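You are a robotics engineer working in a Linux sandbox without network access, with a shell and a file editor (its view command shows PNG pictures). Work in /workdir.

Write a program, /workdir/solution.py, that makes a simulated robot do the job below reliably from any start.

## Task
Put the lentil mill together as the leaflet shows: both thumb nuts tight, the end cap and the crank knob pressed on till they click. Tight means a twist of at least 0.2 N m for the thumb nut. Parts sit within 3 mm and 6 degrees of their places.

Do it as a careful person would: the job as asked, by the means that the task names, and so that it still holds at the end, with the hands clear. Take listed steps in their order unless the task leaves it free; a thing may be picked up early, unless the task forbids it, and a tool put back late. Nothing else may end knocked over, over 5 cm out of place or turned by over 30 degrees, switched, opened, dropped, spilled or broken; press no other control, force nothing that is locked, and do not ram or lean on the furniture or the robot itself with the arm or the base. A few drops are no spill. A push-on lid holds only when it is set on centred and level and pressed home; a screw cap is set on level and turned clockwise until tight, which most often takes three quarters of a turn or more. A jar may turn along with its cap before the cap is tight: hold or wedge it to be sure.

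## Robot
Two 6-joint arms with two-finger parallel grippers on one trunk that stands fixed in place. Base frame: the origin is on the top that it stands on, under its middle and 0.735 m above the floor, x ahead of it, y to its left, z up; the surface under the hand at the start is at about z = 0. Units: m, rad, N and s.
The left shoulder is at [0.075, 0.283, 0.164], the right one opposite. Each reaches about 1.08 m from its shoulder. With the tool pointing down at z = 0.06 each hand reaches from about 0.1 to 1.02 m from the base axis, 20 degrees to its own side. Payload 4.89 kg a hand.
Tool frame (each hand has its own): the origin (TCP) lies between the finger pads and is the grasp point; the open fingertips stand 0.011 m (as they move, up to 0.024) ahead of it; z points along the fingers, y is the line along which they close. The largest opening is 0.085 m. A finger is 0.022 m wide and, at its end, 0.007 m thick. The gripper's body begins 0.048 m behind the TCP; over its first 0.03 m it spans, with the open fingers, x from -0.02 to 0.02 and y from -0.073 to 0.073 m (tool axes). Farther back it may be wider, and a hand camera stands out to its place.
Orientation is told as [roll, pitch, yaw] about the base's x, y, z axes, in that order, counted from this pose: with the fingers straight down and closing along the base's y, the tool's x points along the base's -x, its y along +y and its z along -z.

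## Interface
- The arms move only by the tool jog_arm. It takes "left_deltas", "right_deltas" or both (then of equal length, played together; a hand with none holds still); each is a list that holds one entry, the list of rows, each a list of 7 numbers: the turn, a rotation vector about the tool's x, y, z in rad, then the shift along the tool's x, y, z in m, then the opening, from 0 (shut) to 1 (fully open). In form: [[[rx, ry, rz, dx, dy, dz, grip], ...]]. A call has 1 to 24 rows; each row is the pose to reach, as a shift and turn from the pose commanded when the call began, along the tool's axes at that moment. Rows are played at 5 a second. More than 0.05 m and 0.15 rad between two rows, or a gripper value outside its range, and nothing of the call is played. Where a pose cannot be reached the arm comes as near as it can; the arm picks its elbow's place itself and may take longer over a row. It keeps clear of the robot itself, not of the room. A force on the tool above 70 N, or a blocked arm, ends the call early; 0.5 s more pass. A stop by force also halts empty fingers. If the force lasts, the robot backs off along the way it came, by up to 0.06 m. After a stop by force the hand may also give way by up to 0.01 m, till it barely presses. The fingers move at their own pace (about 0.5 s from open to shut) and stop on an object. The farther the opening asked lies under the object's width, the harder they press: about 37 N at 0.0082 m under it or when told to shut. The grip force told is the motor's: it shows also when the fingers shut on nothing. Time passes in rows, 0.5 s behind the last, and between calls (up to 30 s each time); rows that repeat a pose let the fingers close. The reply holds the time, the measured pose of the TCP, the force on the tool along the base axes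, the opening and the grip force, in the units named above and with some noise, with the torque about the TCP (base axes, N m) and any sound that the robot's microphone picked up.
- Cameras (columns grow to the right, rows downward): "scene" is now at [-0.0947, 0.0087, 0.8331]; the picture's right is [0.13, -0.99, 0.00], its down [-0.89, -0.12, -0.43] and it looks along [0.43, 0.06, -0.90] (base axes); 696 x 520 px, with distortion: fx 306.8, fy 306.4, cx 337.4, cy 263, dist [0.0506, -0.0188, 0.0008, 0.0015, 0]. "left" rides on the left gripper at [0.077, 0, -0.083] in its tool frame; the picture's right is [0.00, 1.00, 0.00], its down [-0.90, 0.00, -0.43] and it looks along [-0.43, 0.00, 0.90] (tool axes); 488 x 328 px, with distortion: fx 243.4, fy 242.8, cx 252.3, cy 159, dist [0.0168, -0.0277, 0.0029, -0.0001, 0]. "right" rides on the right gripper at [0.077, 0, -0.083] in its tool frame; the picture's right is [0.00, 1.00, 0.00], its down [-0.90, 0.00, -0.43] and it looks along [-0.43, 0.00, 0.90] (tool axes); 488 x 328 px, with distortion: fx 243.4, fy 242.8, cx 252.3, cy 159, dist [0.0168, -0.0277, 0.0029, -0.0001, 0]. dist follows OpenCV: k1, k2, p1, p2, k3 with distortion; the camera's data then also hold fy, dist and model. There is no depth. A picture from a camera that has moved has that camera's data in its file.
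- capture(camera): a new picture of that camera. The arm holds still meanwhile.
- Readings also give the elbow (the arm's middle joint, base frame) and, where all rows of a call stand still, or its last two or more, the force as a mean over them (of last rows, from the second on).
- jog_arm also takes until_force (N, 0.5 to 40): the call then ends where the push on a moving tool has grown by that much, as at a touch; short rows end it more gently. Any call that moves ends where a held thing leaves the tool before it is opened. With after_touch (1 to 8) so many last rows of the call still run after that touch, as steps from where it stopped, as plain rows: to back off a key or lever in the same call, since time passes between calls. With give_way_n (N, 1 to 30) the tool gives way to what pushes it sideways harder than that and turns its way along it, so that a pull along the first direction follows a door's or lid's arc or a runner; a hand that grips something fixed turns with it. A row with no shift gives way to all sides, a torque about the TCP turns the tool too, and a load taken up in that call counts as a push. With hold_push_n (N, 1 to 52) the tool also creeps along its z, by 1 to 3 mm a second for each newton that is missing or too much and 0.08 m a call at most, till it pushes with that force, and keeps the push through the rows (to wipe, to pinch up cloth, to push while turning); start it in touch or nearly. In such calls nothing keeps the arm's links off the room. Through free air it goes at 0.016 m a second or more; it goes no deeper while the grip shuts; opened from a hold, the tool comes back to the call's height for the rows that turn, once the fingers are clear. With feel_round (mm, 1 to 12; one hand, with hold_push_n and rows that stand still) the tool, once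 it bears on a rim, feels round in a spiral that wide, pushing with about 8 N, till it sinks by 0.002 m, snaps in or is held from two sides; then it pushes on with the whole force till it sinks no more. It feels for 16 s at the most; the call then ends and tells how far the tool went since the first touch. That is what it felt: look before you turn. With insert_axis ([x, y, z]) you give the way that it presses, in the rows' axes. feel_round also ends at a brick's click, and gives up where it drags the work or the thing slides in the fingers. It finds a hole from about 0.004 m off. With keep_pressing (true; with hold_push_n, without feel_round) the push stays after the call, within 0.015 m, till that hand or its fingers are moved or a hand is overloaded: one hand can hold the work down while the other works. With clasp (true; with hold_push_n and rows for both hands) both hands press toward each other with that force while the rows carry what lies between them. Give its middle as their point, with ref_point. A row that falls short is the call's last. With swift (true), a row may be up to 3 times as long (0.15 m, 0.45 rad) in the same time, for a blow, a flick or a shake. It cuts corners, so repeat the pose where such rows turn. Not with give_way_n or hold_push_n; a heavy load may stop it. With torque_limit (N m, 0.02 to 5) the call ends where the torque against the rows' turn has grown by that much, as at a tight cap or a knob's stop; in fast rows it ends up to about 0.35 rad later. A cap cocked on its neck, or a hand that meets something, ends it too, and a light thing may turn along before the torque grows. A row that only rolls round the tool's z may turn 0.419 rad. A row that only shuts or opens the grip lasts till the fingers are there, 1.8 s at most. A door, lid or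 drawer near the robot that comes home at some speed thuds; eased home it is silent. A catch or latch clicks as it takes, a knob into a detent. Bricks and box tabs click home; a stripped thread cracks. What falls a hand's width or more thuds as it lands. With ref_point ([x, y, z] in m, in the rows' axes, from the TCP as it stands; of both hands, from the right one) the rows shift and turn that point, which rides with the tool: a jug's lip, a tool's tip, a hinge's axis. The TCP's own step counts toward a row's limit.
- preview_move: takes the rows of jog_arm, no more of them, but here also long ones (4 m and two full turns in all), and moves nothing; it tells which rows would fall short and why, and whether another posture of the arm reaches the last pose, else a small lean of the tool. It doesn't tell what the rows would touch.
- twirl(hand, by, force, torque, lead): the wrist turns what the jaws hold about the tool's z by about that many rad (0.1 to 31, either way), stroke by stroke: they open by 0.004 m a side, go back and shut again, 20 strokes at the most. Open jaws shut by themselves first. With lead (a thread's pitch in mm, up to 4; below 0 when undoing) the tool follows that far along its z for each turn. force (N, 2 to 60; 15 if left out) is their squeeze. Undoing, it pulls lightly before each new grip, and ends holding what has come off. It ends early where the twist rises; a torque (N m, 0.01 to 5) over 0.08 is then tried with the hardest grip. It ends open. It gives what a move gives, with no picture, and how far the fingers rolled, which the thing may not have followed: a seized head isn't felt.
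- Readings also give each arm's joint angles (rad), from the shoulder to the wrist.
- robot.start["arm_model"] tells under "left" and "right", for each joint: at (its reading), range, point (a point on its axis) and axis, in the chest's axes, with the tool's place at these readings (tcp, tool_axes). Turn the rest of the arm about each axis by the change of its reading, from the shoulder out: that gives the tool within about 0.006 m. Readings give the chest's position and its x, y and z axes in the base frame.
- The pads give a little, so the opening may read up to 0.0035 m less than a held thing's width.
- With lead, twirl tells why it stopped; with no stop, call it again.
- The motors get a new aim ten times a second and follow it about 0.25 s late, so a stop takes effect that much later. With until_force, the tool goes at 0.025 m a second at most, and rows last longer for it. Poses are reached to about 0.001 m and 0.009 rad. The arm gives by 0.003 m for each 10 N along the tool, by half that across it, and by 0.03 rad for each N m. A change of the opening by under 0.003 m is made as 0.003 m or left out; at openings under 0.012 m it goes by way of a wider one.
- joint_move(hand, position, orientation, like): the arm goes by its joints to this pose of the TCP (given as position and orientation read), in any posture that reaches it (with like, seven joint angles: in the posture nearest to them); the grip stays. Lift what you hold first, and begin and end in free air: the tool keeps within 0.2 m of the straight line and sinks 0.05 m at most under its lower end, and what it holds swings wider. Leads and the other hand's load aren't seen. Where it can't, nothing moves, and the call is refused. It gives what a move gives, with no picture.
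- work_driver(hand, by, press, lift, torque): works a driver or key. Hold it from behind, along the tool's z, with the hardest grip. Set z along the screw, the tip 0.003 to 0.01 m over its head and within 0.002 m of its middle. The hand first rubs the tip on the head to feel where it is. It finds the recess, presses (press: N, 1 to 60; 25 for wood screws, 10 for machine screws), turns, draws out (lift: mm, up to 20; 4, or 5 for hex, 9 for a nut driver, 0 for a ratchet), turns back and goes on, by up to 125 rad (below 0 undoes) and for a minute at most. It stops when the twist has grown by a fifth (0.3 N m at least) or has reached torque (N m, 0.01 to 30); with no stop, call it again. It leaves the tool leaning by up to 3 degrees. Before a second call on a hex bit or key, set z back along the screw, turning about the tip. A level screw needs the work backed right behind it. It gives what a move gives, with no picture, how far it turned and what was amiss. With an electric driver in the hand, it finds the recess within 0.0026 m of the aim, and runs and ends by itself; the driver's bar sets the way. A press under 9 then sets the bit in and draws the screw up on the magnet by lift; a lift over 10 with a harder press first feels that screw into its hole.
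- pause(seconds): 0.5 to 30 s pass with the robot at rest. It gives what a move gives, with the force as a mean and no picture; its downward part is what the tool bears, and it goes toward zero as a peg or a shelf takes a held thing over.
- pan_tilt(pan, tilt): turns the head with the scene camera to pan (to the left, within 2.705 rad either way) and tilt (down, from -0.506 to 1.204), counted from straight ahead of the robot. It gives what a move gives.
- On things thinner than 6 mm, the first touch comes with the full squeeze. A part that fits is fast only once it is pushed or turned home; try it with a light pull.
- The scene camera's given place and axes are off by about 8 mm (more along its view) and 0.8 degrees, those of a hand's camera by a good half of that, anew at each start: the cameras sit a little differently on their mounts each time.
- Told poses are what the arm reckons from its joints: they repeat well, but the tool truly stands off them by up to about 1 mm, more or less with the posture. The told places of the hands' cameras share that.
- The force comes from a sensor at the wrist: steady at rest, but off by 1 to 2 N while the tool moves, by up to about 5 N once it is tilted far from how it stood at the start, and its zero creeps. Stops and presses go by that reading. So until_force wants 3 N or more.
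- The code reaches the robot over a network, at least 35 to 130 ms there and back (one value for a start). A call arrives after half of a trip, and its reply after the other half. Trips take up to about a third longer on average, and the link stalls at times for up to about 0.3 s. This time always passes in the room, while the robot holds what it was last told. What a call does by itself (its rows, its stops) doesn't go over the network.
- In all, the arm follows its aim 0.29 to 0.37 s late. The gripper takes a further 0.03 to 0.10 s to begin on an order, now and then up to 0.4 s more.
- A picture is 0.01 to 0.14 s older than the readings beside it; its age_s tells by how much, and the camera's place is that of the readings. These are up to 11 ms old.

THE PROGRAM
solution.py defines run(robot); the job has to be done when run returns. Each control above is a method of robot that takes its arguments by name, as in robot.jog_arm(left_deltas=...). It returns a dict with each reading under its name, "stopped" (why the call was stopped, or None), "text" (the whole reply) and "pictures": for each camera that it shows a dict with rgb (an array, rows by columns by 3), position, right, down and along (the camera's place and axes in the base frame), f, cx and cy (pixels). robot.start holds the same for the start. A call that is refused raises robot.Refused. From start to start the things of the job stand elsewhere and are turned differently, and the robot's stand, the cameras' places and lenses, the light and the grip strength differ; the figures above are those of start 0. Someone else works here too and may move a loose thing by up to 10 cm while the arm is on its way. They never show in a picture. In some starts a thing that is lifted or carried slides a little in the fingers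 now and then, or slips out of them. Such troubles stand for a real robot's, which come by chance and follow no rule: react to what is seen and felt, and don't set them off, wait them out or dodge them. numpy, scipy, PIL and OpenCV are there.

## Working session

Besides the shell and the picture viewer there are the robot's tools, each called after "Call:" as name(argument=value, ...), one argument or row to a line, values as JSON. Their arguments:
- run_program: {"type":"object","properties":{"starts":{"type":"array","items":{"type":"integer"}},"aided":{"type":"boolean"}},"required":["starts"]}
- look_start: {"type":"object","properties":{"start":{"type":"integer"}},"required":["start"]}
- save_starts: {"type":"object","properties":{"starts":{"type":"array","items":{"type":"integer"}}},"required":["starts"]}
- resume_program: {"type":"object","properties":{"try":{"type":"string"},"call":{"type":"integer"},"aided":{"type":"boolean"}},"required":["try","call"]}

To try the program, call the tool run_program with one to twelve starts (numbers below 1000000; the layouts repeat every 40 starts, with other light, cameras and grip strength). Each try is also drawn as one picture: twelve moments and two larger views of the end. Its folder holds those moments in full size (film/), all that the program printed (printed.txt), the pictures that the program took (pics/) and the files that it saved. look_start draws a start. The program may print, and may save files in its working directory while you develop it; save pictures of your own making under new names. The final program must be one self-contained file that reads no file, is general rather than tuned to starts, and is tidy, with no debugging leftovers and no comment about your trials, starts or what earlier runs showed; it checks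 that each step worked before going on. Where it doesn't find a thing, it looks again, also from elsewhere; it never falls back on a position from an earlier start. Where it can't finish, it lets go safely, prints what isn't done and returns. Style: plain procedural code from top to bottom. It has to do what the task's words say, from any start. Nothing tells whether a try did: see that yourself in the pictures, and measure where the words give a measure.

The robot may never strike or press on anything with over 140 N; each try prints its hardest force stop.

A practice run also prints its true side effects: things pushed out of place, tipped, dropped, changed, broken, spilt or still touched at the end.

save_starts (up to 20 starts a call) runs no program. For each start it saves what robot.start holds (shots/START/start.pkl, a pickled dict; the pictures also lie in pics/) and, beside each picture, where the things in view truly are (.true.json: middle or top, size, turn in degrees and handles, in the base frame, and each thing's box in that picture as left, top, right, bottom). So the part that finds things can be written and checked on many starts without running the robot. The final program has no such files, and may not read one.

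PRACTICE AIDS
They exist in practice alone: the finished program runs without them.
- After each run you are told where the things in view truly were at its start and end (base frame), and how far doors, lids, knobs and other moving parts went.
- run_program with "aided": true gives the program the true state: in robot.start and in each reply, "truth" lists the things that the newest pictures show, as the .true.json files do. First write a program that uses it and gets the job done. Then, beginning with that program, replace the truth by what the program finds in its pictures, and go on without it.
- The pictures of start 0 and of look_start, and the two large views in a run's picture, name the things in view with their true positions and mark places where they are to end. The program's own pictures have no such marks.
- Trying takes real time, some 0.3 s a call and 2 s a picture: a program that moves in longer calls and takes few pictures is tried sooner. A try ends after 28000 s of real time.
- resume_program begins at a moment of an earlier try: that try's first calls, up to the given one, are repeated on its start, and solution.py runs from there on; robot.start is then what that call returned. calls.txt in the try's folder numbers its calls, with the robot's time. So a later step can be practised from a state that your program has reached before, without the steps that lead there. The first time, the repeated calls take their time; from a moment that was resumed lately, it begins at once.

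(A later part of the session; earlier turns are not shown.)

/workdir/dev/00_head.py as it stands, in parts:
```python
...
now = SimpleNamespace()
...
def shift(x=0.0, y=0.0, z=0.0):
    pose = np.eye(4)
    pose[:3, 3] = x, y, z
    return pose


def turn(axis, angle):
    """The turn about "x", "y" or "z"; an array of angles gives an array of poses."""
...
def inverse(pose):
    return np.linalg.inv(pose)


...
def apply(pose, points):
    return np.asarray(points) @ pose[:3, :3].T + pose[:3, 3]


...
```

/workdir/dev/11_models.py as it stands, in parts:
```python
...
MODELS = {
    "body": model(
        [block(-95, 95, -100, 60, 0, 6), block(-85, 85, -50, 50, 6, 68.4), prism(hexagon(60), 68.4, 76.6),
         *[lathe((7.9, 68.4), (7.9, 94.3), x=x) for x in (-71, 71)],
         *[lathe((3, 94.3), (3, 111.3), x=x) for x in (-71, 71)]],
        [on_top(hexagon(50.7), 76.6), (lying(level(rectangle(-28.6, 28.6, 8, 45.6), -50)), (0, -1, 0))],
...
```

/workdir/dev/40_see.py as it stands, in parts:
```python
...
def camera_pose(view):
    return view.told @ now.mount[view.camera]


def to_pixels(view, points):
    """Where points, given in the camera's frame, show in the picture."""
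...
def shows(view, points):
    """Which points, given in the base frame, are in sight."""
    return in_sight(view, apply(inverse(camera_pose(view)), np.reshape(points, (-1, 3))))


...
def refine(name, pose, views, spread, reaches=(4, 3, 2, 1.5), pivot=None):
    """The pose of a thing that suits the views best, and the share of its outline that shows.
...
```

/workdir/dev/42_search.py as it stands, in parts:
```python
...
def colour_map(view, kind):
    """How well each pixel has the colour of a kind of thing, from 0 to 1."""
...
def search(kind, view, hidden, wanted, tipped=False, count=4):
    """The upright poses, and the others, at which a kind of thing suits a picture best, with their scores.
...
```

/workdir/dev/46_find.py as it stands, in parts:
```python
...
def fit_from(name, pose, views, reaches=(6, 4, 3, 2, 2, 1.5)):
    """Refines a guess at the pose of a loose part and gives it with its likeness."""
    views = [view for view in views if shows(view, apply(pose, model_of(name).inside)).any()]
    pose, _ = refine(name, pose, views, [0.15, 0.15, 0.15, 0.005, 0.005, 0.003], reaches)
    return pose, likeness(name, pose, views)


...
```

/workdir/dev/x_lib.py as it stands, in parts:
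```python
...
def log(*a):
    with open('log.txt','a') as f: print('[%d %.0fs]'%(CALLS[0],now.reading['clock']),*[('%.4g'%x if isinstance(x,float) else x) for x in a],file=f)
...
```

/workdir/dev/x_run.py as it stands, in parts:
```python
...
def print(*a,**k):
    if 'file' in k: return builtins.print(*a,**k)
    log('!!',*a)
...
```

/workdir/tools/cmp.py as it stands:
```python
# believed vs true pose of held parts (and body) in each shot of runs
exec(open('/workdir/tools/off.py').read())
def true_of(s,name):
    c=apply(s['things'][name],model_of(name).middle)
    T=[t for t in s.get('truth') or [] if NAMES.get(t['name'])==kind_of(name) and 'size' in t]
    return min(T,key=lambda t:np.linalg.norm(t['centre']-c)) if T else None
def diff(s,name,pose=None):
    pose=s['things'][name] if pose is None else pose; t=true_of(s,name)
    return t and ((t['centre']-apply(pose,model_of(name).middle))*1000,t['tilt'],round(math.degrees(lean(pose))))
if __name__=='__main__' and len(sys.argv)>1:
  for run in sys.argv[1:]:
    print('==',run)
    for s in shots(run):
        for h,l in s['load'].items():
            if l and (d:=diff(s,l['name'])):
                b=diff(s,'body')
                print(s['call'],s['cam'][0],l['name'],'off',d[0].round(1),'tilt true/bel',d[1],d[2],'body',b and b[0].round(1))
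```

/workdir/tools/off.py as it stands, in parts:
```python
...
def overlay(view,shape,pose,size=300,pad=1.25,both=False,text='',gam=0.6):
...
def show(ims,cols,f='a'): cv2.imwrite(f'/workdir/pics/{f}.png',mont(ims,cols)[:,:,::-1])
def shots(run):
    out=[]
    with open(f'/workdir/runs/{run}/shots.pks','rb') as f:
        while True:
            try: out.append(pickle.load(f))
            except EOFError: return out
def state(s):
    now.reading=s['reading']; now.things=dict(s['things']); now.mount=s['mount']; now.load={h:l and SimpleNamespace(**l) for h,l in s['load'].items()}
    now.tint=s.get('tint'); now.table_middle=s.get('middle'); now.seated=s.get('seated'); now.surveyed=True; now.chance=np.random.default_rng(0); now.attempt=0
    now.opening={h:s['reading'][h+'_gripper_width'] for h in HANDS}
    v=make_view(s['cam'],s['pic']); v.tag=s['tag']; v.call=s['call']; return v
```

View /workdir/pics/a.png

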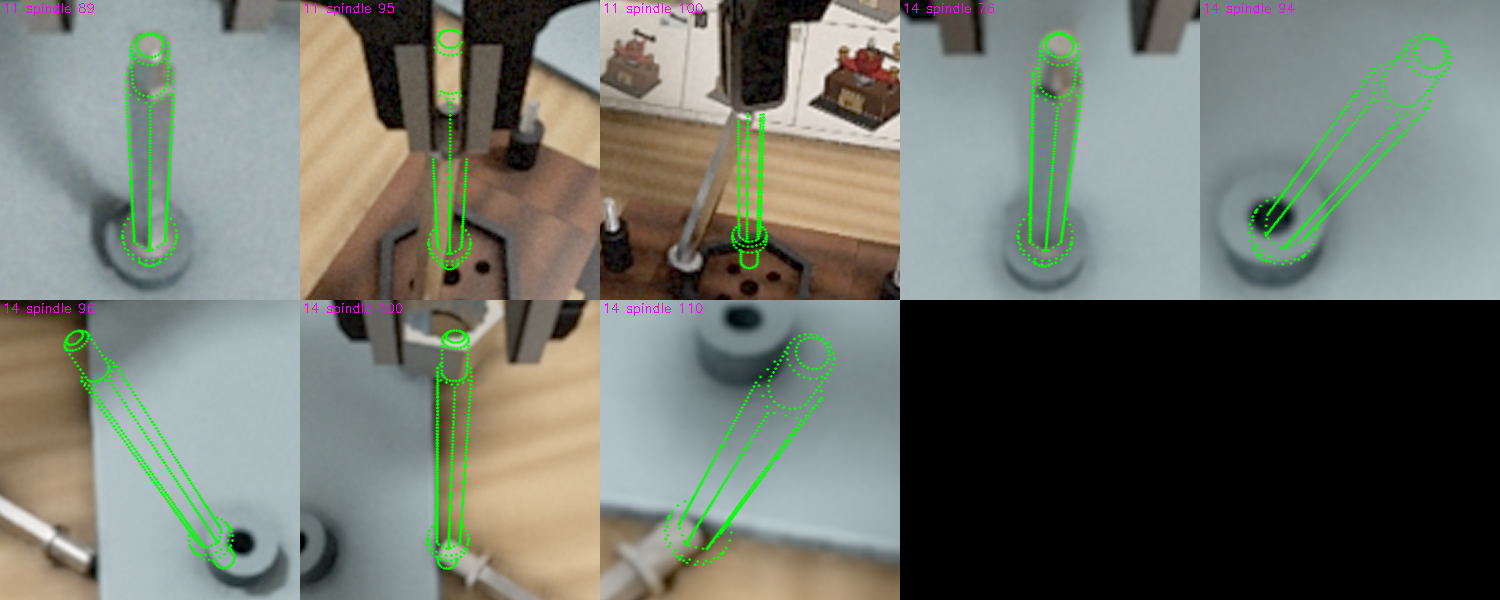

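```bash
cd /workdir && cat > tools/digest.py <<'E'
# per step: seconds (cpu), pushes p, watches w, failures !
import sys,re,glob
for run in sys.argv[1:]:
  for d in sorted(glob.glob(f'/workdir/runs/{run}*')):
    out=[]; t0=0; c0=0; p=w=f=0
    for l in open(d+'/log.txt'):
        m=re.match(r'\[(\d+) (\d+)s\] (.*)',l)
        if not m: continue
        t=int(m[2]); x=m[3]
        p+=x.startswith('push'); f+=x.startswith('!!'); w+=bool(re.match(r'load \S+( \d)? 2 False',x)) and not re.match(r'load nut 2 1 ',x)
        if x.startswith('checkpoint'):
            tag=x.split()[1]; c=int(x.split()[3])
            out.append('%s %d%s%s%s'%(tag.replace('put_on_','').replace('press_on_','').replace('tighten_nut','t').replace('start_','').replace('_drawer','').replace('_hands','').replace('_crank','')[:4],t-t0,'p%d'%p*(p>1),'w'*w,'!'*f)); t0=t; c0=c; p=w=f=0
    print(d.split('start')[1],' '.join(out),'cpu',c0)
E
python tools/digest.py 031; for s in 1 2 3 5 6 7 13 19 30; do python tools/cmp.py 031_start$s | awk -v s=$s '{ n=split($0,a,"[][]"); split(a[2],v," "); split(a[3],t," "); if (v[1]^2+v[2]^2+v[3]^2>12 || t[3]-t[4]>4) print s,$0}' | cut -c1-75; done
```

```text
1 surv 88 draw 118p5w push 27 spin 69 cone 67 ring 64 hopp 109p5w nut1 55 t1 119 nut2 49 t2 100 slee 69 cran 71 knob 97p4w cap 202p14w! poin 40 clea 7 cpu 442
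11 surv 89 draw 106p3w push 26 cpu 168
13 surv 85 draw 171p3w! push 22 spin 67 cone 66 ring 68 hopp 100p3w nut1 45 t1 120 nut2 57 t2 102 slee 72p3w cran 71 knob 66 cap 58 poin 13 clea 6 cpu 412
14 surv 91 draw 96 push 15 clea 1575!!!!!!! cpu 1130
19 surv 225 draw 80 push 26 spin 72 cone 60 ring 130! hopp 80 nut1 52 t1 133 nut2 47 t2 104 slee 61 cran 72 knob 77 cap 61 poin 8 clea 6 cpu 449
2 surv 87 draw 93 push 14 spin 60 cone 56 ring 68 hopp 128! nut1 47 t1 117 nut2 154p2w t2 111 slee 87p3w cran 63 knob 135p13w cap 85p5w poin 14 clea 6 cpu 428
3 surv 87 draw 99 push 25 spin 72 cone 60 ring 70 hopp 80 nut1 67 t1 127 nut2 51 t2 110 slee 52 cran 70 knob 181p3w! cap 96w poin 9 clea 6 cpu 446
30 surv 88 draw 203 push 22 spin 68 cone 57 ring 72 hopp 102p3w nut1 74p3w t1 119 nut2 48 t2 113 slee 55 cran 73 knob 72 cap 134! poin 40 clea 6 cpu 452
5 surv 87 draw 244!!! push 15 spin 61 cone 68 ring 89p3w hopp 80 nut1 55 t1 120 nut2 49 t2 103 slee 111! cran 70 knob 92 cap 93p3w poin 13 clea 7 cpu 449
6 surv 86 draw 112p4w push 26 spin 70 cone 102p5w ring 122p3ww hopp 87 nut1 117! t1 119 nut2 67p3w t2 119 slee 55 cran 146w!! knob 83 cap 54 poin 8 clea 7 cpu 450
7 surv 85 draw 93 push 23 spin 65 cone 57 ring 92p5w hopp 81 nut1 91p3w t1 124 nut2 177!!! t2 117 slee 67 cran 155p13w! knob 130p4w cap 63 poin 46 clea 7 cpu 474
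8  cpu 0
6 61 l drawer off [-0.4  2.4 -3. ] tilt true/bel 1 0 body [ 1.4  0.  -0.6]
6 64 r drawer off [-0.5  2.2 -2.9] tilt true/bel 1 0 body [ 1.4  0.  -0.6]
6 123 l cone off [ 1.1  2.  -3.9] tilt true/bel 0 0 body [ 0.8  1.1 -1.9]
6 128 r cone off [ 1.   2.  -3.9] tilt true/bel 0 0 body [ 0.6  1.  -1.9]
6 161 l ring off [ 0.3 -0.5 -4.7] tilt true/bel 4 0 body [ 0.3  1.1 -1.8]
6 162 l ring off [ 0.3  0.5 -4.7] tilt true/bel 4 0 body [ 0.7  0.3 -1.5]
6 166 r ring off [ 0.3 -0.6 -4.7] tilt true/bel 4 0 body [ 0.6  0.4 -1.5]
6 410 r crank off [-7.7 -2.1 -2.5] tilt true/bel 11 1 body [ 1.5 -0.1 -0.9]
6 411 r crank off [-7.7 -2.1 -1.5] tilt true/bel 11 1 body [ 1.7 -0.2  0.1]
6 415 l crank off [-7.8 -1.8 -2.2] tilt true/bel 11 0 body [ 1.8 -0.6  0.4]
```

```bash
cd /workdir && cat > tools/pushes.py <<'E'
import sys,re,glob
for run in sys.argv[1:]:
  for d in sorted(glob.glob(f'/workdir/runs/{run}*')):
    cur=[]
    for l in open(d+'/log.txt'):
        m=re.match(r'\[(\d+) (\d+)s\] (.*)',l)
        if not m: continue
        x=m[3]
        if x.startswith('push'): cur.append('%.0f'%float(re.search(r'(\S+) \[',x)[1])); name=x[5:].split(' [')[0].rsplit(' ',1)[0]
        if x.startswith('load') and 'False' in x:
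            v=[float(a) for a in x.split('[')[1].strip(']').split()]; cur.append('L%s(%.1f,%.1f,%.1f)'%(x.split(' False')[0][-1],*v[3:]))
        if x.startswith('mill') and cur and len(cur)<5:
            v=[float(a) for a in x.split('[')[1].strip(']').split()]
            if abs(v[3])+abs(v[4])>0.8: cur.append('M(%.1f,%.1f)'%(v[3],v[4]))
        if x.startswith('!!'): cur.append('!')
        if x.startswith('checkpoint'):
            if sum(c[0] not in 'LM!' for c in cur)>1: print(d.split('start')[1],name,m[1],' '.join(cur))
            cur=[]
E
python tools/pushes.py 031
```

```text
1 drawer 77 L1(0.5,0.2,-0.1) 40 M(-1.6,1.1) L2(-0.3,0.3,0.9) 43 43 31 -5
1 hopper 193 L1(0.3,-0.6,0.6) 16 L2(-0.4,0.6,-0.2) 16 16 8 0
1 knob 405 L1(0.1,-0.6,-0.3) 6 L2(-0.1,0.6,-0.5) 5 -2 -3
1 cap 495 ! L1(-0.1,-0.5,-0.1) 9 M(2.5,-0.6) L2(0.1,0.4,-0.3) 10 9 9 10 9 9 9 9 9 9 10 0 -0
11 drawer 70 L1(0.8,0.3,0.3) 35 L2(0.2,-0.4,-0.1) 27 -4
13 drawer 93 ! M(0.1,1.2) M(-0.4,-0.5) L1(0.2,-0.1,-0.3) 40 L2(-0.5,0.5,-0.0) 30 -4
13 hopper 203 L1(-0.8,0.7,0.4) 16 L2(0.2,-0.4,-0.4) 9 1
13 sleeve 353 L1(-0.1,0.8,-0.5) 24 M(1.2,0.2) L2(-0.3,0.1,0.2) 15 0
2 nut 2 293 L1(0.2,0.1,-0.5) 6 M(0.1,1.0) L2(0.2,0.0,0.5) -0
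2 sleeve 367 L1(0.0,0.5,-1.3) 23 M(0.6,-0.6) L2(0.1,-0.1,0.6) 15 1
2 knob 460 L1(-0.1,0.1,0.3) 8 M(1.0,-0.6) L2(-0.3,0.2,-0.1) 7 7 7 8 6 7 6 6 7 7 -0 -3
2 cap 498 L1(0.1,0.2,-1.0) 11 M(0.6,-0.8) L2(-0.1,-0.0,0.5) 10 11 2 -0
3 knob 438 ! M(0.2,0.6) L1(-0.0,-0.5,-1.2) 5 M(-0.5,-0.6) L2(0.0,0.3,0.2) -3 -4
30 hopper 211 L1(-0.9,0.6,1.2) 19 M(-0.1,-0.7) L2(0.4,0.1,0.4) 10 1
30 nut 1 244 L1(-0.2,1.1,-0.9) 7 M(0.9,0.1) L2(-0.3,-0.4,0.9) 0 -0
5 ring 214 L1(0.3,0.3,-0.2) 7 M(-1.0,0.1) L2(-0.1,-0.2,0.1) 2 2
5 cap 509 L1(-0.0,0.6,-0.8) 9 M(0.3,-0.8) L2(-0.0,-0.5,0.1) 1 1
6 drawer 75 L1(-0.1,-1.1,-0.8) 41 M(-1.3,0.3) L2(-0.2,-0.3,0.5) 41 32 -4
6 cone 146 L1(-0.2,-1.4,-2.9) 82 M(-1.2,-0.8) L2(-0.2,0.3,0.8) 81 81 72 -4
6 ring 188 L1(0.6,-1.3,0.4) M(-0.1,-1.1) L2(0.3,-1.4,1.2) 7 M(0.5,-0.3) L2(0.5,0.1,-0.3) 1 2
6 nut 2 331 L1(0.1,-1.3,0.3) 3 M(-1.7,-0.8) L2(0.5,-0.0,-2.1) 0 0
7 ring 152 L1(0.5,-0.2,-0.7) 7 M(-0.6,0.9) L2(0.1,0.2,-0.3) 7 7 1 1
7 nut 1 213 L1(-0.5,0.1,-1.4) 6 M(0.6,-0.3) L2(0.0,-0.0,0.2) 0 0
7 crank 489 L1(0.0,-0.2,0.2) 10 M(0.3,-0.5) L2(0.1,0.1,-0.3) 11 11 11 12 11 11 11 12 9 11 3 0 !
7 knob 538 L1(-0.3,-0.2,0.3) 6 M(0.8,0.1) L2(-0.1,0.3,-0.1) 5 -3 -3
```

```bash
cd /workdir && cat > /tmp/a.py <<'E'
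exec(open('/workdir/tools/cmp.py').read().split("if __name__")[0])
S=[s for s in shots('031_start14') if s['call']>90]; ims=[]; P=None
for s in S:
    v=state(s); c=np.array([0.242,0.359,0.006])
    if not shows(v,c)[0]: continue
    now.things.pop('spindle',None)
    if P is None:
        P=max((fit_from('spindle',shift(*c)@turn('z',a)@turn('x',1.6)@shift(z=-0.061),[v]) for a in np.arange(0,6.28,0.1)),key=lambda f:f[1])[0]
    p,sc=fit_from('spindle',P,[v]); sh=refine('spindle',p,[v],[1e-4]*6,(1.5,))[1]
    px=to_pixels(v,apply(inverse(camera_pose(v))@p,MODELS['spindle'].inside)).round().astype(int).clip(0,v.size-1)
    r,g,b=np.log(cv2.blur(v.colour,(3,3))+8)[px[:,1],px[:,0]].T
    around=cv2.resize(cv2.medianBlur(v.colour[::4,::4,1].astype(np.uint8),27),tuple(v.size))[px[:,1],px[:,0]]
    hue=np.median(np.c_[r-g,b-g,g-np.log(around+8.)]-[*now.tint[v.camera],0],axis=0)
    print(s['call'],s['cam'][0],'score %.2f share %.2f col %.2f'%(sc,sh,colour_map(v,'spindle')[px[:,1],px[:,0]].mean()),hue,'dist %.2f'%np.linalg.norm(v.told[:3,3]-c))
    ims.append(overlay(v,MODELS['spindle'],p,text=str(s['call'])) if len(ims)%2 else cv2.resize(v.colour.astype('u1')[::-1,::-1],(300,300)))
    if len(ims)>=10: break
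show(ims,5)
E
python /tmp/a.py
```

```text
91 l score 0.23 share 0.64 col 0.31 [-0.19  0.32  0.07] dist 0.30
94 l score 0.12 share 0.49 col 0.58 [-0.17  0.27 -0.3 ] dist 0.23
96 l score 0.27 share 0.51 col 0.51 [-0.18  0.29 -0.16] dist 0.28
100 l score 0.20 share 0.53 col 0.34 [-0.16  0.26 -0.07] dist 0.22
108 r score 0.37 share 0.53 col 0.96 [-0.06  0.15 -0.76] dist 0.40
110 r score 0.34 share 0.51 col 0.67 [-0.08  0.14 -0.46] dist 0.24
112 r score 0.33 share 0.47 col 0.69 [-0.07  0.14 -0.48] dist 0.28
114 r score 0.33 share 0.54 col 0.59 [-0.12  0.19 -0.39] dist 0.21
117 r score 0.15 share 0.42 col 0.29 [-0.17  0.26  0.28] dist 0.21
121 r score 0.21 share 0.60 col 0.29 [-0.2   0.35  0.25] dist 0.30
```

View /workdir/pics/a.png

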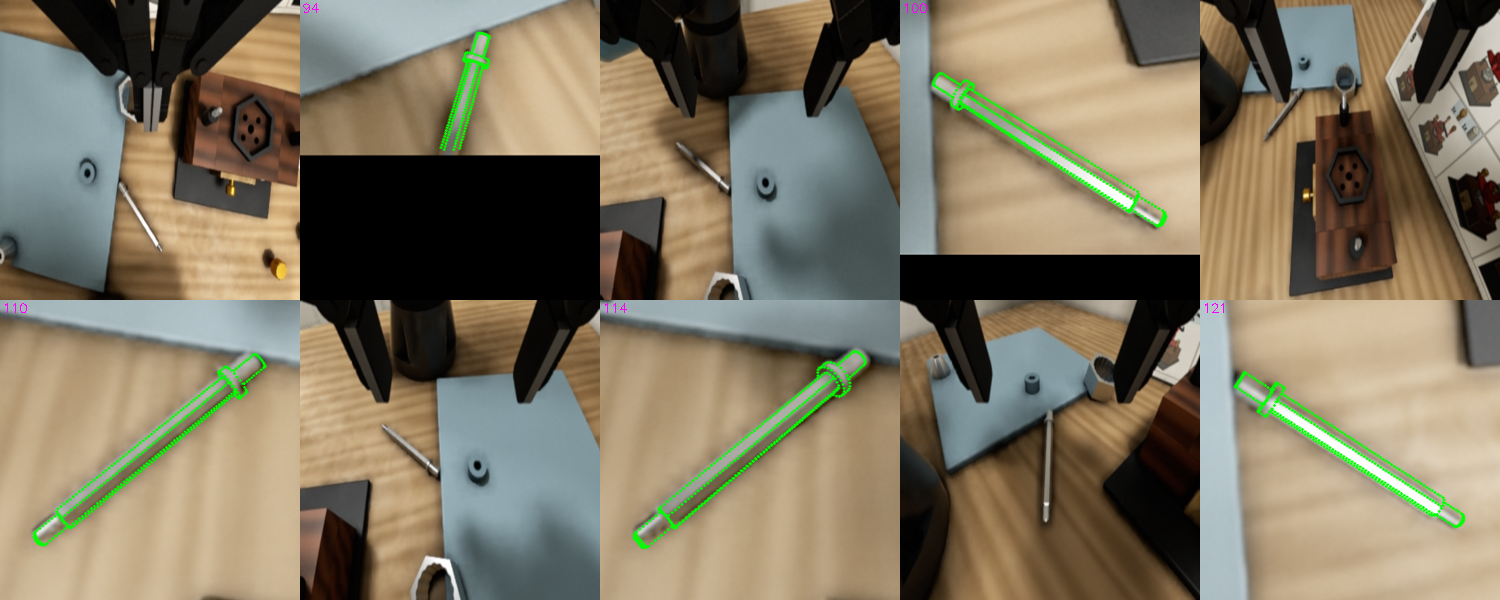

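```bash
cd /workdir && ls && ls dev tools && wc -l dev/*.py
```

```text
__pycache__
dev
pics
resume.txt
runs
shots
solution.py
start0
tools
dev:
00_head.py
10_solid.py
11_models.py
12_rest.py
20_arm.py
25_world.py
30_move.py
40_see.py
42_search.py
45_look.py
46_find.py
47_survey.py
50_grasp.py
60_handle.py
70_steps.py
base.py
ex1.py
ex2.py
ex3.py
kin0.py
x_data.py
x_lib.py
x_m0.py
x_m1.py
x_m2.py
x_m3.py
x_m4.py
x_m5.py
x_m6.py
x_m7.py
x_m8.py
x_prev.py
x_res.py
x_run.py
x_s.py
x_survey.py

tools:
build.sh
cal.py
closeups.py
cmp.py
det.py
digest.py
dims.py
ed.py
fake.py
fitbody.py
fitbody2.py
fitparts.py
geo.py
mont.py
mounts.pkl
mounts2.pkl
off.py
plan.py
pushes.py
see.py
short.pkl
t1.py
t10.py
t11.py
t12.py
t13.py
t14.py
t15.py
t16.py
t17.py
t18.py
t19.py
t2.py
t20.py
t21.py
t22.py
t3.py
t4.py
t5.py
t6.py
t7.py
t8.py
t9.py
tab.py
tab2.py
truth.py
two.sh
worlds.pkl
   102 dev/00_head.py
    92 dev/10_solid.py
    90 dev/11_models.py
     9 dev/12_rest.py
   126 dev/20_arm.py
   108 dev/25_world.py
   179 dev/30_move.py
   243 dev/40_see.py
   171 dev/42_search.py
    90 dev/45_look.py
   131 dev/46_find.py
   114 dev/47_survey.py
   116 dev/50_grasp.py
   164 dev/60_handle.py
   405 dev/70_steps.py
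    49 dev/base.py
    19 dev/ex1.py
    28 dev/ex2.py
    21 dev/ex3.py
    10 dev/kin0.py
    55 dev/x_data.py
    34 dev/x_lib.py
    44 dev/x_m0.py
    69 dev/x_m1.py
    24 dev/x_m2.py
     9 dev/x_m3.py
    44 dev/x_m4.py
    29 dev/x_m5.py
    33 dev/x_m6.py
    40 dev/x_m7.py
    14 dev/x_m8.py
    21 dev/x_prev.py
    13 dev/x_res.py
    18 dev/x_run.py
     2 dev/x_s.py
    47 dev/x_survey.py
  2763 total
```

```bash
cd /workdir && cat dev/00_head.py dev/10_solid.py dev/11_models.py dev/12_rest.py
```

```text
"""Assembles the lentil mill: drawer, spindle, cone, ring, hopper, nuts, sleeve, crank, knob, cap.

Every part is described by a small solid model. The models are matched to the hand cameras'
pictures to find the parts, and they serve as obstacles when grasps and routes are chosen.
Lengths are in metres unless a name or a comment says mm; a pose is a 4 x 4 matrix.
"""
import functools
import itertools
import math
from types import SimpleNamespace

import cv2
import numpy as np
from scipy import ndimage
from scipy.spatial import ConvexHull
from scipy.spatial.transform import Rotation

MM = 0.001
HANDS = ("left", "right")

# What the program knows while it runs.
now = SimpleNamespace()


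class Failed(Exception):
    """A step did not work."""


def whim(count):
    """Small random costs that make a step go another way each time that it is tried again."""
    return now.chance.uniform(0, 0.25 * now.attempt, count)


# ---------------------------------------------------------------------------------------------
# Poses
# ---------------------------------------------------------------------------------------------

def shift(x=0.0, y=0.0, z=0.0):
    pose = np.eye(4)
    pose[:3, 3] = x, y, z
    return pose


def turn(axis, angle):
    """The turn about "x", "y" or "z"; an array of angles gives an array of poses."""
    angle = np.asarray(angle, float)
    i, j = {"x": (1, 2), "y": (2, 0), "z": (0, 1)}[axis]
    pose = np.broadcast_to(np.eye(4), angle.shape + (4, 4)).copy()
    pose[..., i, i] = pose[..., j, j] = np.cos(angle)
    pose[..., j, i] = np.sin(angle)
    pose[..., i, j] = -np.sin(angle)
    return pose


def nudge(step):
    """The pose of a step: a rotation vector and then a shift."""
    pose = shift(*step[3:6])
    pose[:3, :3] = Rotation.from_rotvec(step[:3]).as_matrix()
    return pose


def inverse(pose):
    return np.linalg.inv(pose)


def step_between(start, end):
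    """The turn and the shift from one pose to another, in the axes of the first."""
    change = inverse(start) @ end
    return np.r_[Rotation.from_matrix(change[:3, :3]).as_rotvec(), change[:3, 3]]


def apply(pose, points):
    return np.asarray(points) @ pose[:3, :3].T + pose[:3, 3]


def unit(vectors):
    return vectors / (np.linalg.norm(vectors, axis=-1, keepdims=True) + 1e-12)


def wrap(angle, period=2 * math.pi):
    return (angle + period / 2) % period - period / 2


def heading(pose):
    return math.atan2(pose[1, 0], pose[0, 0])


def lean(pose):
    """The angle between a pose's z and the vertical."""
    return math.acos(min(1.0, max(-1.0, pose[2, 2])))


def straight(start, end, spacing=0.01):
    """Poses along the straight way from start to end, both included."""
    step = step_between(start, end)
    count = max(1, math.ceil(max(np.linalg.norm(step[3:]), 0.2 * np.linalg.norm(step[:3])) / spacing))
    return np.array([start @ nudge(step * k / count) for k in range(count + 1)])


DOWN = turn("y", math.pi)


# ---------------------------------------------------------------------------------------------
# Solid models. Sizes in this section are in mm.
# ---------------------------------------------------------------------------------------------

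def circle(radius, x=0.0, y=0.0, sides=24, phase=0.0):
    angles = phase + np.arange(sides) * 2 * math.pi / sides
    return np.c_[x + radius * np.cos(angles), y + radius * np.sin(angles)]


def hexagon(across_flats):
    """A hexagon with two of its flats facing along x."""
    return circle(across_flats / math.sqrt(3), sides=6, phase=math.pi / 6)


def rectangle(x0, x1, y0, y1):
    return np.array([(x0, y0), (x1, y0), (x1, y1), (x0, y1)], float)


def level(outline, z):
    return np.c_[outline, np.full(len(outline), float(z))]


def prism(outline, z0, z1):
    return np.vstack([level(outline, z0), level(outline, z1)])


def block(x0, x1, y0, y1, z0, z1):
    return prism(rectangle(x0, x1, y0, y1), z0, z1)


def lathe(*profile, x=0.0, y=0.0):
    """A convex solid of revolution through (radius, height) pairs."""
    return np.vstack([level(circle(radius, x, y), z) for radius, z in profile])


def lying(solid):
    """The solid with its y and z exchanged."""
    return solid[:, [0, 2, 1]]


def on_top(outline, z):
    return level(outline, z), (0, 0, 1)


def underneath(outline, z):
    return level(outline, z), (0, 0, -1)


def model(solids, marks=(), spacing=1.5, symmetry=1, reversible=False, rests=(), grips=()):
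    """A thing made of convex solids, with marks: outlines on its faces, such as rims of holes.

    It holds points along all edges (with the normals of the two faces that meet there), some points
    inside, the planes of each solid, and a box or cylinder round each solid. Its rests are the ways
    in which it can lie other than upright, each given as a turn (degrees) about x and about y.
    """
    edges, planes, bounds = [], [], []
    for corners in solids:
        hull = ConvexHull(corners)
        normals = hull.equations[:, :3]
        for face, (triangle, neighbours) in enumerate(zip(hull.simplices, hull.neighbors)):
            for k, neighbour in enumerate(neighbours):
                if neighbour > face and normals[face] @ normals[neighbour] < 0.9999:
                    edges.append((*corners[np.delete(triangle, k)], normals[face], normals[neighbour]))
        planes.append(np.unique(hull.equations.round(4), axis=0) * [1, 1, 1, MM])
        low, high = corners.min(axis=0), corners.max(axis=0)
        middle, half = (low + high) / 2, (high - low) / 2
        reach = np.linalg.norm((corners - middle)[:, :2], axis=1).max()
        is_round = reach < 1.17 * half[:2].min()
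        bounds.append((middle * MM, (np.array([reach, reach, half[2]]) if is_round else half) * MM, is_round))
    for outline, normal in marks:
        edges += [(a, b, normal, normal) for a, b in zip(outline, np.roll(outline, 1, axis=0))]
    start, end, first, second = np.array(edges, float).transpose(1, 0, 2)
    length = np.linalg.norm(end - start, axis=1)
    count = np.maximum(1, np.round(length / spacing)).astype(int)
    edge = np.repeat(np.arange(len(count)), count)
    share = np.concatenate([(np.arange(n) + 0.5) / n for n in count])
    bend = (first * second).sum(axis=1)
    corners = np.vstack(solids) * MM
    middle = (corners.min(axis=0) + corners.max(axis=0)) / 2
    trials = np.random.default_rng(0).uniform(corners.min(axis=0), corners.max(axis=0), (2000, 3))
    inside = trials[np.any([(trials @ p[:, :3].T + p[:, 3]).max(axis=1) < -MM for p in planes], axis=0)][:32]
    rests = [turn("x", x) @ turn("y", y) @ shift(*-middle) for x, y in np.radians([(0, 0), *rests])]
    return SimpleNamespace(
        points=(start[edge] + share[:, None] * (end - start)[edge]) * MM, tangents=unit(end - start)[edge],
        first=first[edge], second=second[edge], sharp=((bend < 0.8) | (bend > 0.9999))[edge],
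        lengths=(length / count)[edge] * MM, planes=np.vstack(planes), bounds=bounds,
        plane_starts=np.cumsum([0] + [len(p) for p in planes[:-1]]), solids=[solid * MM for solid in solids],
        corners=corners[ConvexHull(corners).vertices], middle=middle, inside=inside,
        radius=np.linalg.norm(corners - middle, axis=1).max(), symmetry=symmetry, reversible=reversible,
        rests=np.array([shift(z=-apply(rest, corners)[:, 2].min()) @ rest for rest in rests]), grips=grips)


def grip(width, low, high, turns=(0,), half=0.0, y=0.0):
    """Where fingers can hold a part: on two sides a width apart, from height low to high.

    They close along the part's y, turned by one of the turns (degrees) and as its symmetry allows.
    Flat sides reach half to either side of the middle; round ones are touched along a line.
    """
    frames = shift(0, y * MM, (low + high) / 2 * MM) @ turn("z", np.radians(turns))
    return SimpleNamespace(width=width * MM, frames=frames, half=np.array([half, (high - low) / 2]) * MM,
                           tilts=range(-165, 181, 15))


def end_grip(length, half):
    """Where fingers can hold a lying part by its two ends."""
    frames = shift(z=length / 2 * MM) @ turn("x", np.radians([90, -90]))
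    return SimpleNamespace(width=length * MM, frames=frames, half=np.array([half, half]) * MM, tilts=range(0, 60, 15))


# Each frame has z up as assembled. The body's x runs from stud to stud, its y away from the slot.
# The symmetry is the number of turns about z that leave a part as it is (ROUND for any turn).
ROUND = 24
MODELS = {
    "body": model(
        [block(-95, 95, -100, 60, 0, 6), block(-85, 85, -50, 50, 6, 68.4), prism(hexagon(60), 68.4, 76.6),
         *[lathe((7.9, 68.4), (7.9, 94.3), x=x) for x in (-71, 71)],
         *[lathe((3, 94.3), (3, 111.3), x=x) for x in (-71, 71)]],
        [on_top(hexagon(50.7), 76.6), (lying(level(rectangle(-28.6, 28.6, 8, 45.6), -50)), (0, -1, 0))],
        spacing=3),
    "drawer": model(
        [block(-28, 28, 0, 88, 0, 36), block(-30, 30, -6.7, 0, 0, 41.7), lying(lathe((4, -14), (4, -6.7), y=24)),
         lying(lathe((6.3, -25.6), (7.8, -24.1), (7.8, -15.6), (6.3, -14.1), y=24))],
        [on_top(rectangle(-23.8, 23.8, 4.2, 83.8), 36)], spacing=2.5, rests=[(0, 90), (0, -90), (184, 0)],
        grips=[grip(56, 4, 36, (90, 270), half=14, y=y) for y in (19, 44)]),
    "spindle": model(
        [lathe((4, 0), (4, 15)), lathe((8, 15), (8, 19)), prism(hexagon(9), 19, 109.3),
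         lathe((3.4, 109.3), (3.4, 121), (2.4, 122))], symmetry=6, rests=[(0, 92)],
        grips=[grip(9, z - 12, z + 12, [30], half=2.5) for z in (95, 65)]),
    "cone": model(
        [lathe((16.5, 0), (16.5, 9.4), (9.7, 23.2))], [on_top(hexagon(9.2), 23.2), underneath(hexagon(9.6), 0)],
        symmetry=6, rests=[(0, 90), (0, 116), (0, 180)], grips=[grip(33, 0, 9.4, range(0, 60, 15)), end_grip(23.2, 6)]),
    "ring": model(
        [prism(hexagon(50), 0, 26)], [on_top(circle(21.4), 26), underneath(circle(21.4), 0)],
        spacing=2, symmetry=6, reversible=True, rests=[(0, 90)], grips=[grip(50, 10, 26, [30], half=14)]),
    "hopper": model(
        [prism([(83, 12), (28, 28), (-28, 28), (-83, 12), (-83, -12), (-28, -28), (28, -28), (83, -12)], 0, 5),
         lathe((24.8, 5), (34, 28), (34, 44))],
        [on_top(circle(30.3), 44), on_top(circle(10.8), 44), on_top(circle(7), 44),
         on_top(circle(3.2, 71, sides=12), 5), on_top(circle(3.2, -71, sides=12), 5)],
        spacing=2.5, symmetry=2, rests=[(78, 0), (180, 0)], grips=[grip(68, 28, 44, range(0, 180, 15))]),
    "nut": model(
        [lathe((7, 0), (7, 14.5)), lathe((12.4, 14.5), (12.4, 24), (10.8, 26.5))], [underneath(circle(3.8), 0)],
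        symmetry=ROUND, rests=[(0, 70), (0, 90), (0, 180)],
        grips=[grip(24.6, 14.5, 24.5), grip(14, 0, 12), end_grip(26.5, 5)]),
    "sleeve": model(
        [lathe((9, 0), (9, 12))], [on_top(circle(5.9), 12), underneath(circle(5.9), 0)],
        symmetry=ROUND, reversible=True, rests=[(0, 90)], grips=[grip(18, 0, 12), end_grip(12, 6)]),
    "crank": model(
        [lathe((10, 0), (10, 12)), block(0, 75, -5.9, 5.9, 0, 6.8), lathe((9, 0), (9, 7.4), x=75),
         lathe((3.8, 7.4), (3.8, 21), x=75)], [on_top(hexagon(9.5), 12), underneath(hexagon(9.5), 0)],
        rests=[(90, 0), (-90, 0), (0, 186)], grips=[grip(20, 0, 12, range(0, 360, 15))]),
    "knob": model(
        [lathe((9, 0), (9.2, 20)), lathe((8.2, 14.2), (13.6, 24), (13.6, 34), (9, 40))], [underneath(circle(4.2), 0)],
        symmetry=ROUND, rests=[(0, 79), (0, 90), (0, 180)], grips=[grip(27, 24, 34), end_grip(40, 6)]),
    "cap": model(
        [lathe((8, 0), (8, 16), (5, 19))], [underneath(circle(4), 0)],
        symmetry=ROUND, rests=[(0, 90), (0, 135), (0, 180)], grips=[grip(16, 0, 16), end_grip(19, 5)]),
    "holder": model([lathe((13, 0), (13, 15))], symmetry=ROUND),
    "board": model([block(-135, 135, -150, 150, 0, 10)], spacing=6, symmetry=2),
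    "leaflet": model(
        [np.array([(x, y, z) for x in (-210, 210) for y, z in ((0, 0), (134, 265), (193, 0))], float)], spacing=6),
    "clutter": model([block(130, 700, -900, 900, 0, 135),
                      lying(prism([(490, 0), (625, 270), (740, 270), (740, 0)], -900, 900))], spacing=100),
}

# Where each part belongs, in the body's frame.
SEATS = {
    "drawer": shift(0, -0.05, 0.008), "spindle": shift(z=0.0525), "cone": shift(z=0.0715), "ring": shift(z=0.068),
    "hopper": shift(z=0.094), "nut 1": shift(-0.071, 0, 0.099), "nut 2": shift(0.071, 0, 0.099),
    "sleeve": shift(z=0.138), "crank": shift(z=0.15), "knob": shift(0.075, 0, 0.1575), "cap": shift(z=0.162),
}


def kind_of(name):
    """Things of one kind are named by the kind and a number, as "nut 2"."""
    return name.split()[0]


def model_of(name):
    return MODELS[kind_of(name)]


def alike(name, pose):
    """All poses in which a part is as it is at this one."""
    shape = model_of(name)
    poses = pose @ turn("z", np.arange(shape.symmetry) * 2 * math.pi / shape.symmetry)
    if shape.reversible:
        poses = np.concatenate([poses, poses @ shift(z=2 * shape.middle[2]) @ turn("x", math.pi)])
    return poses
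```

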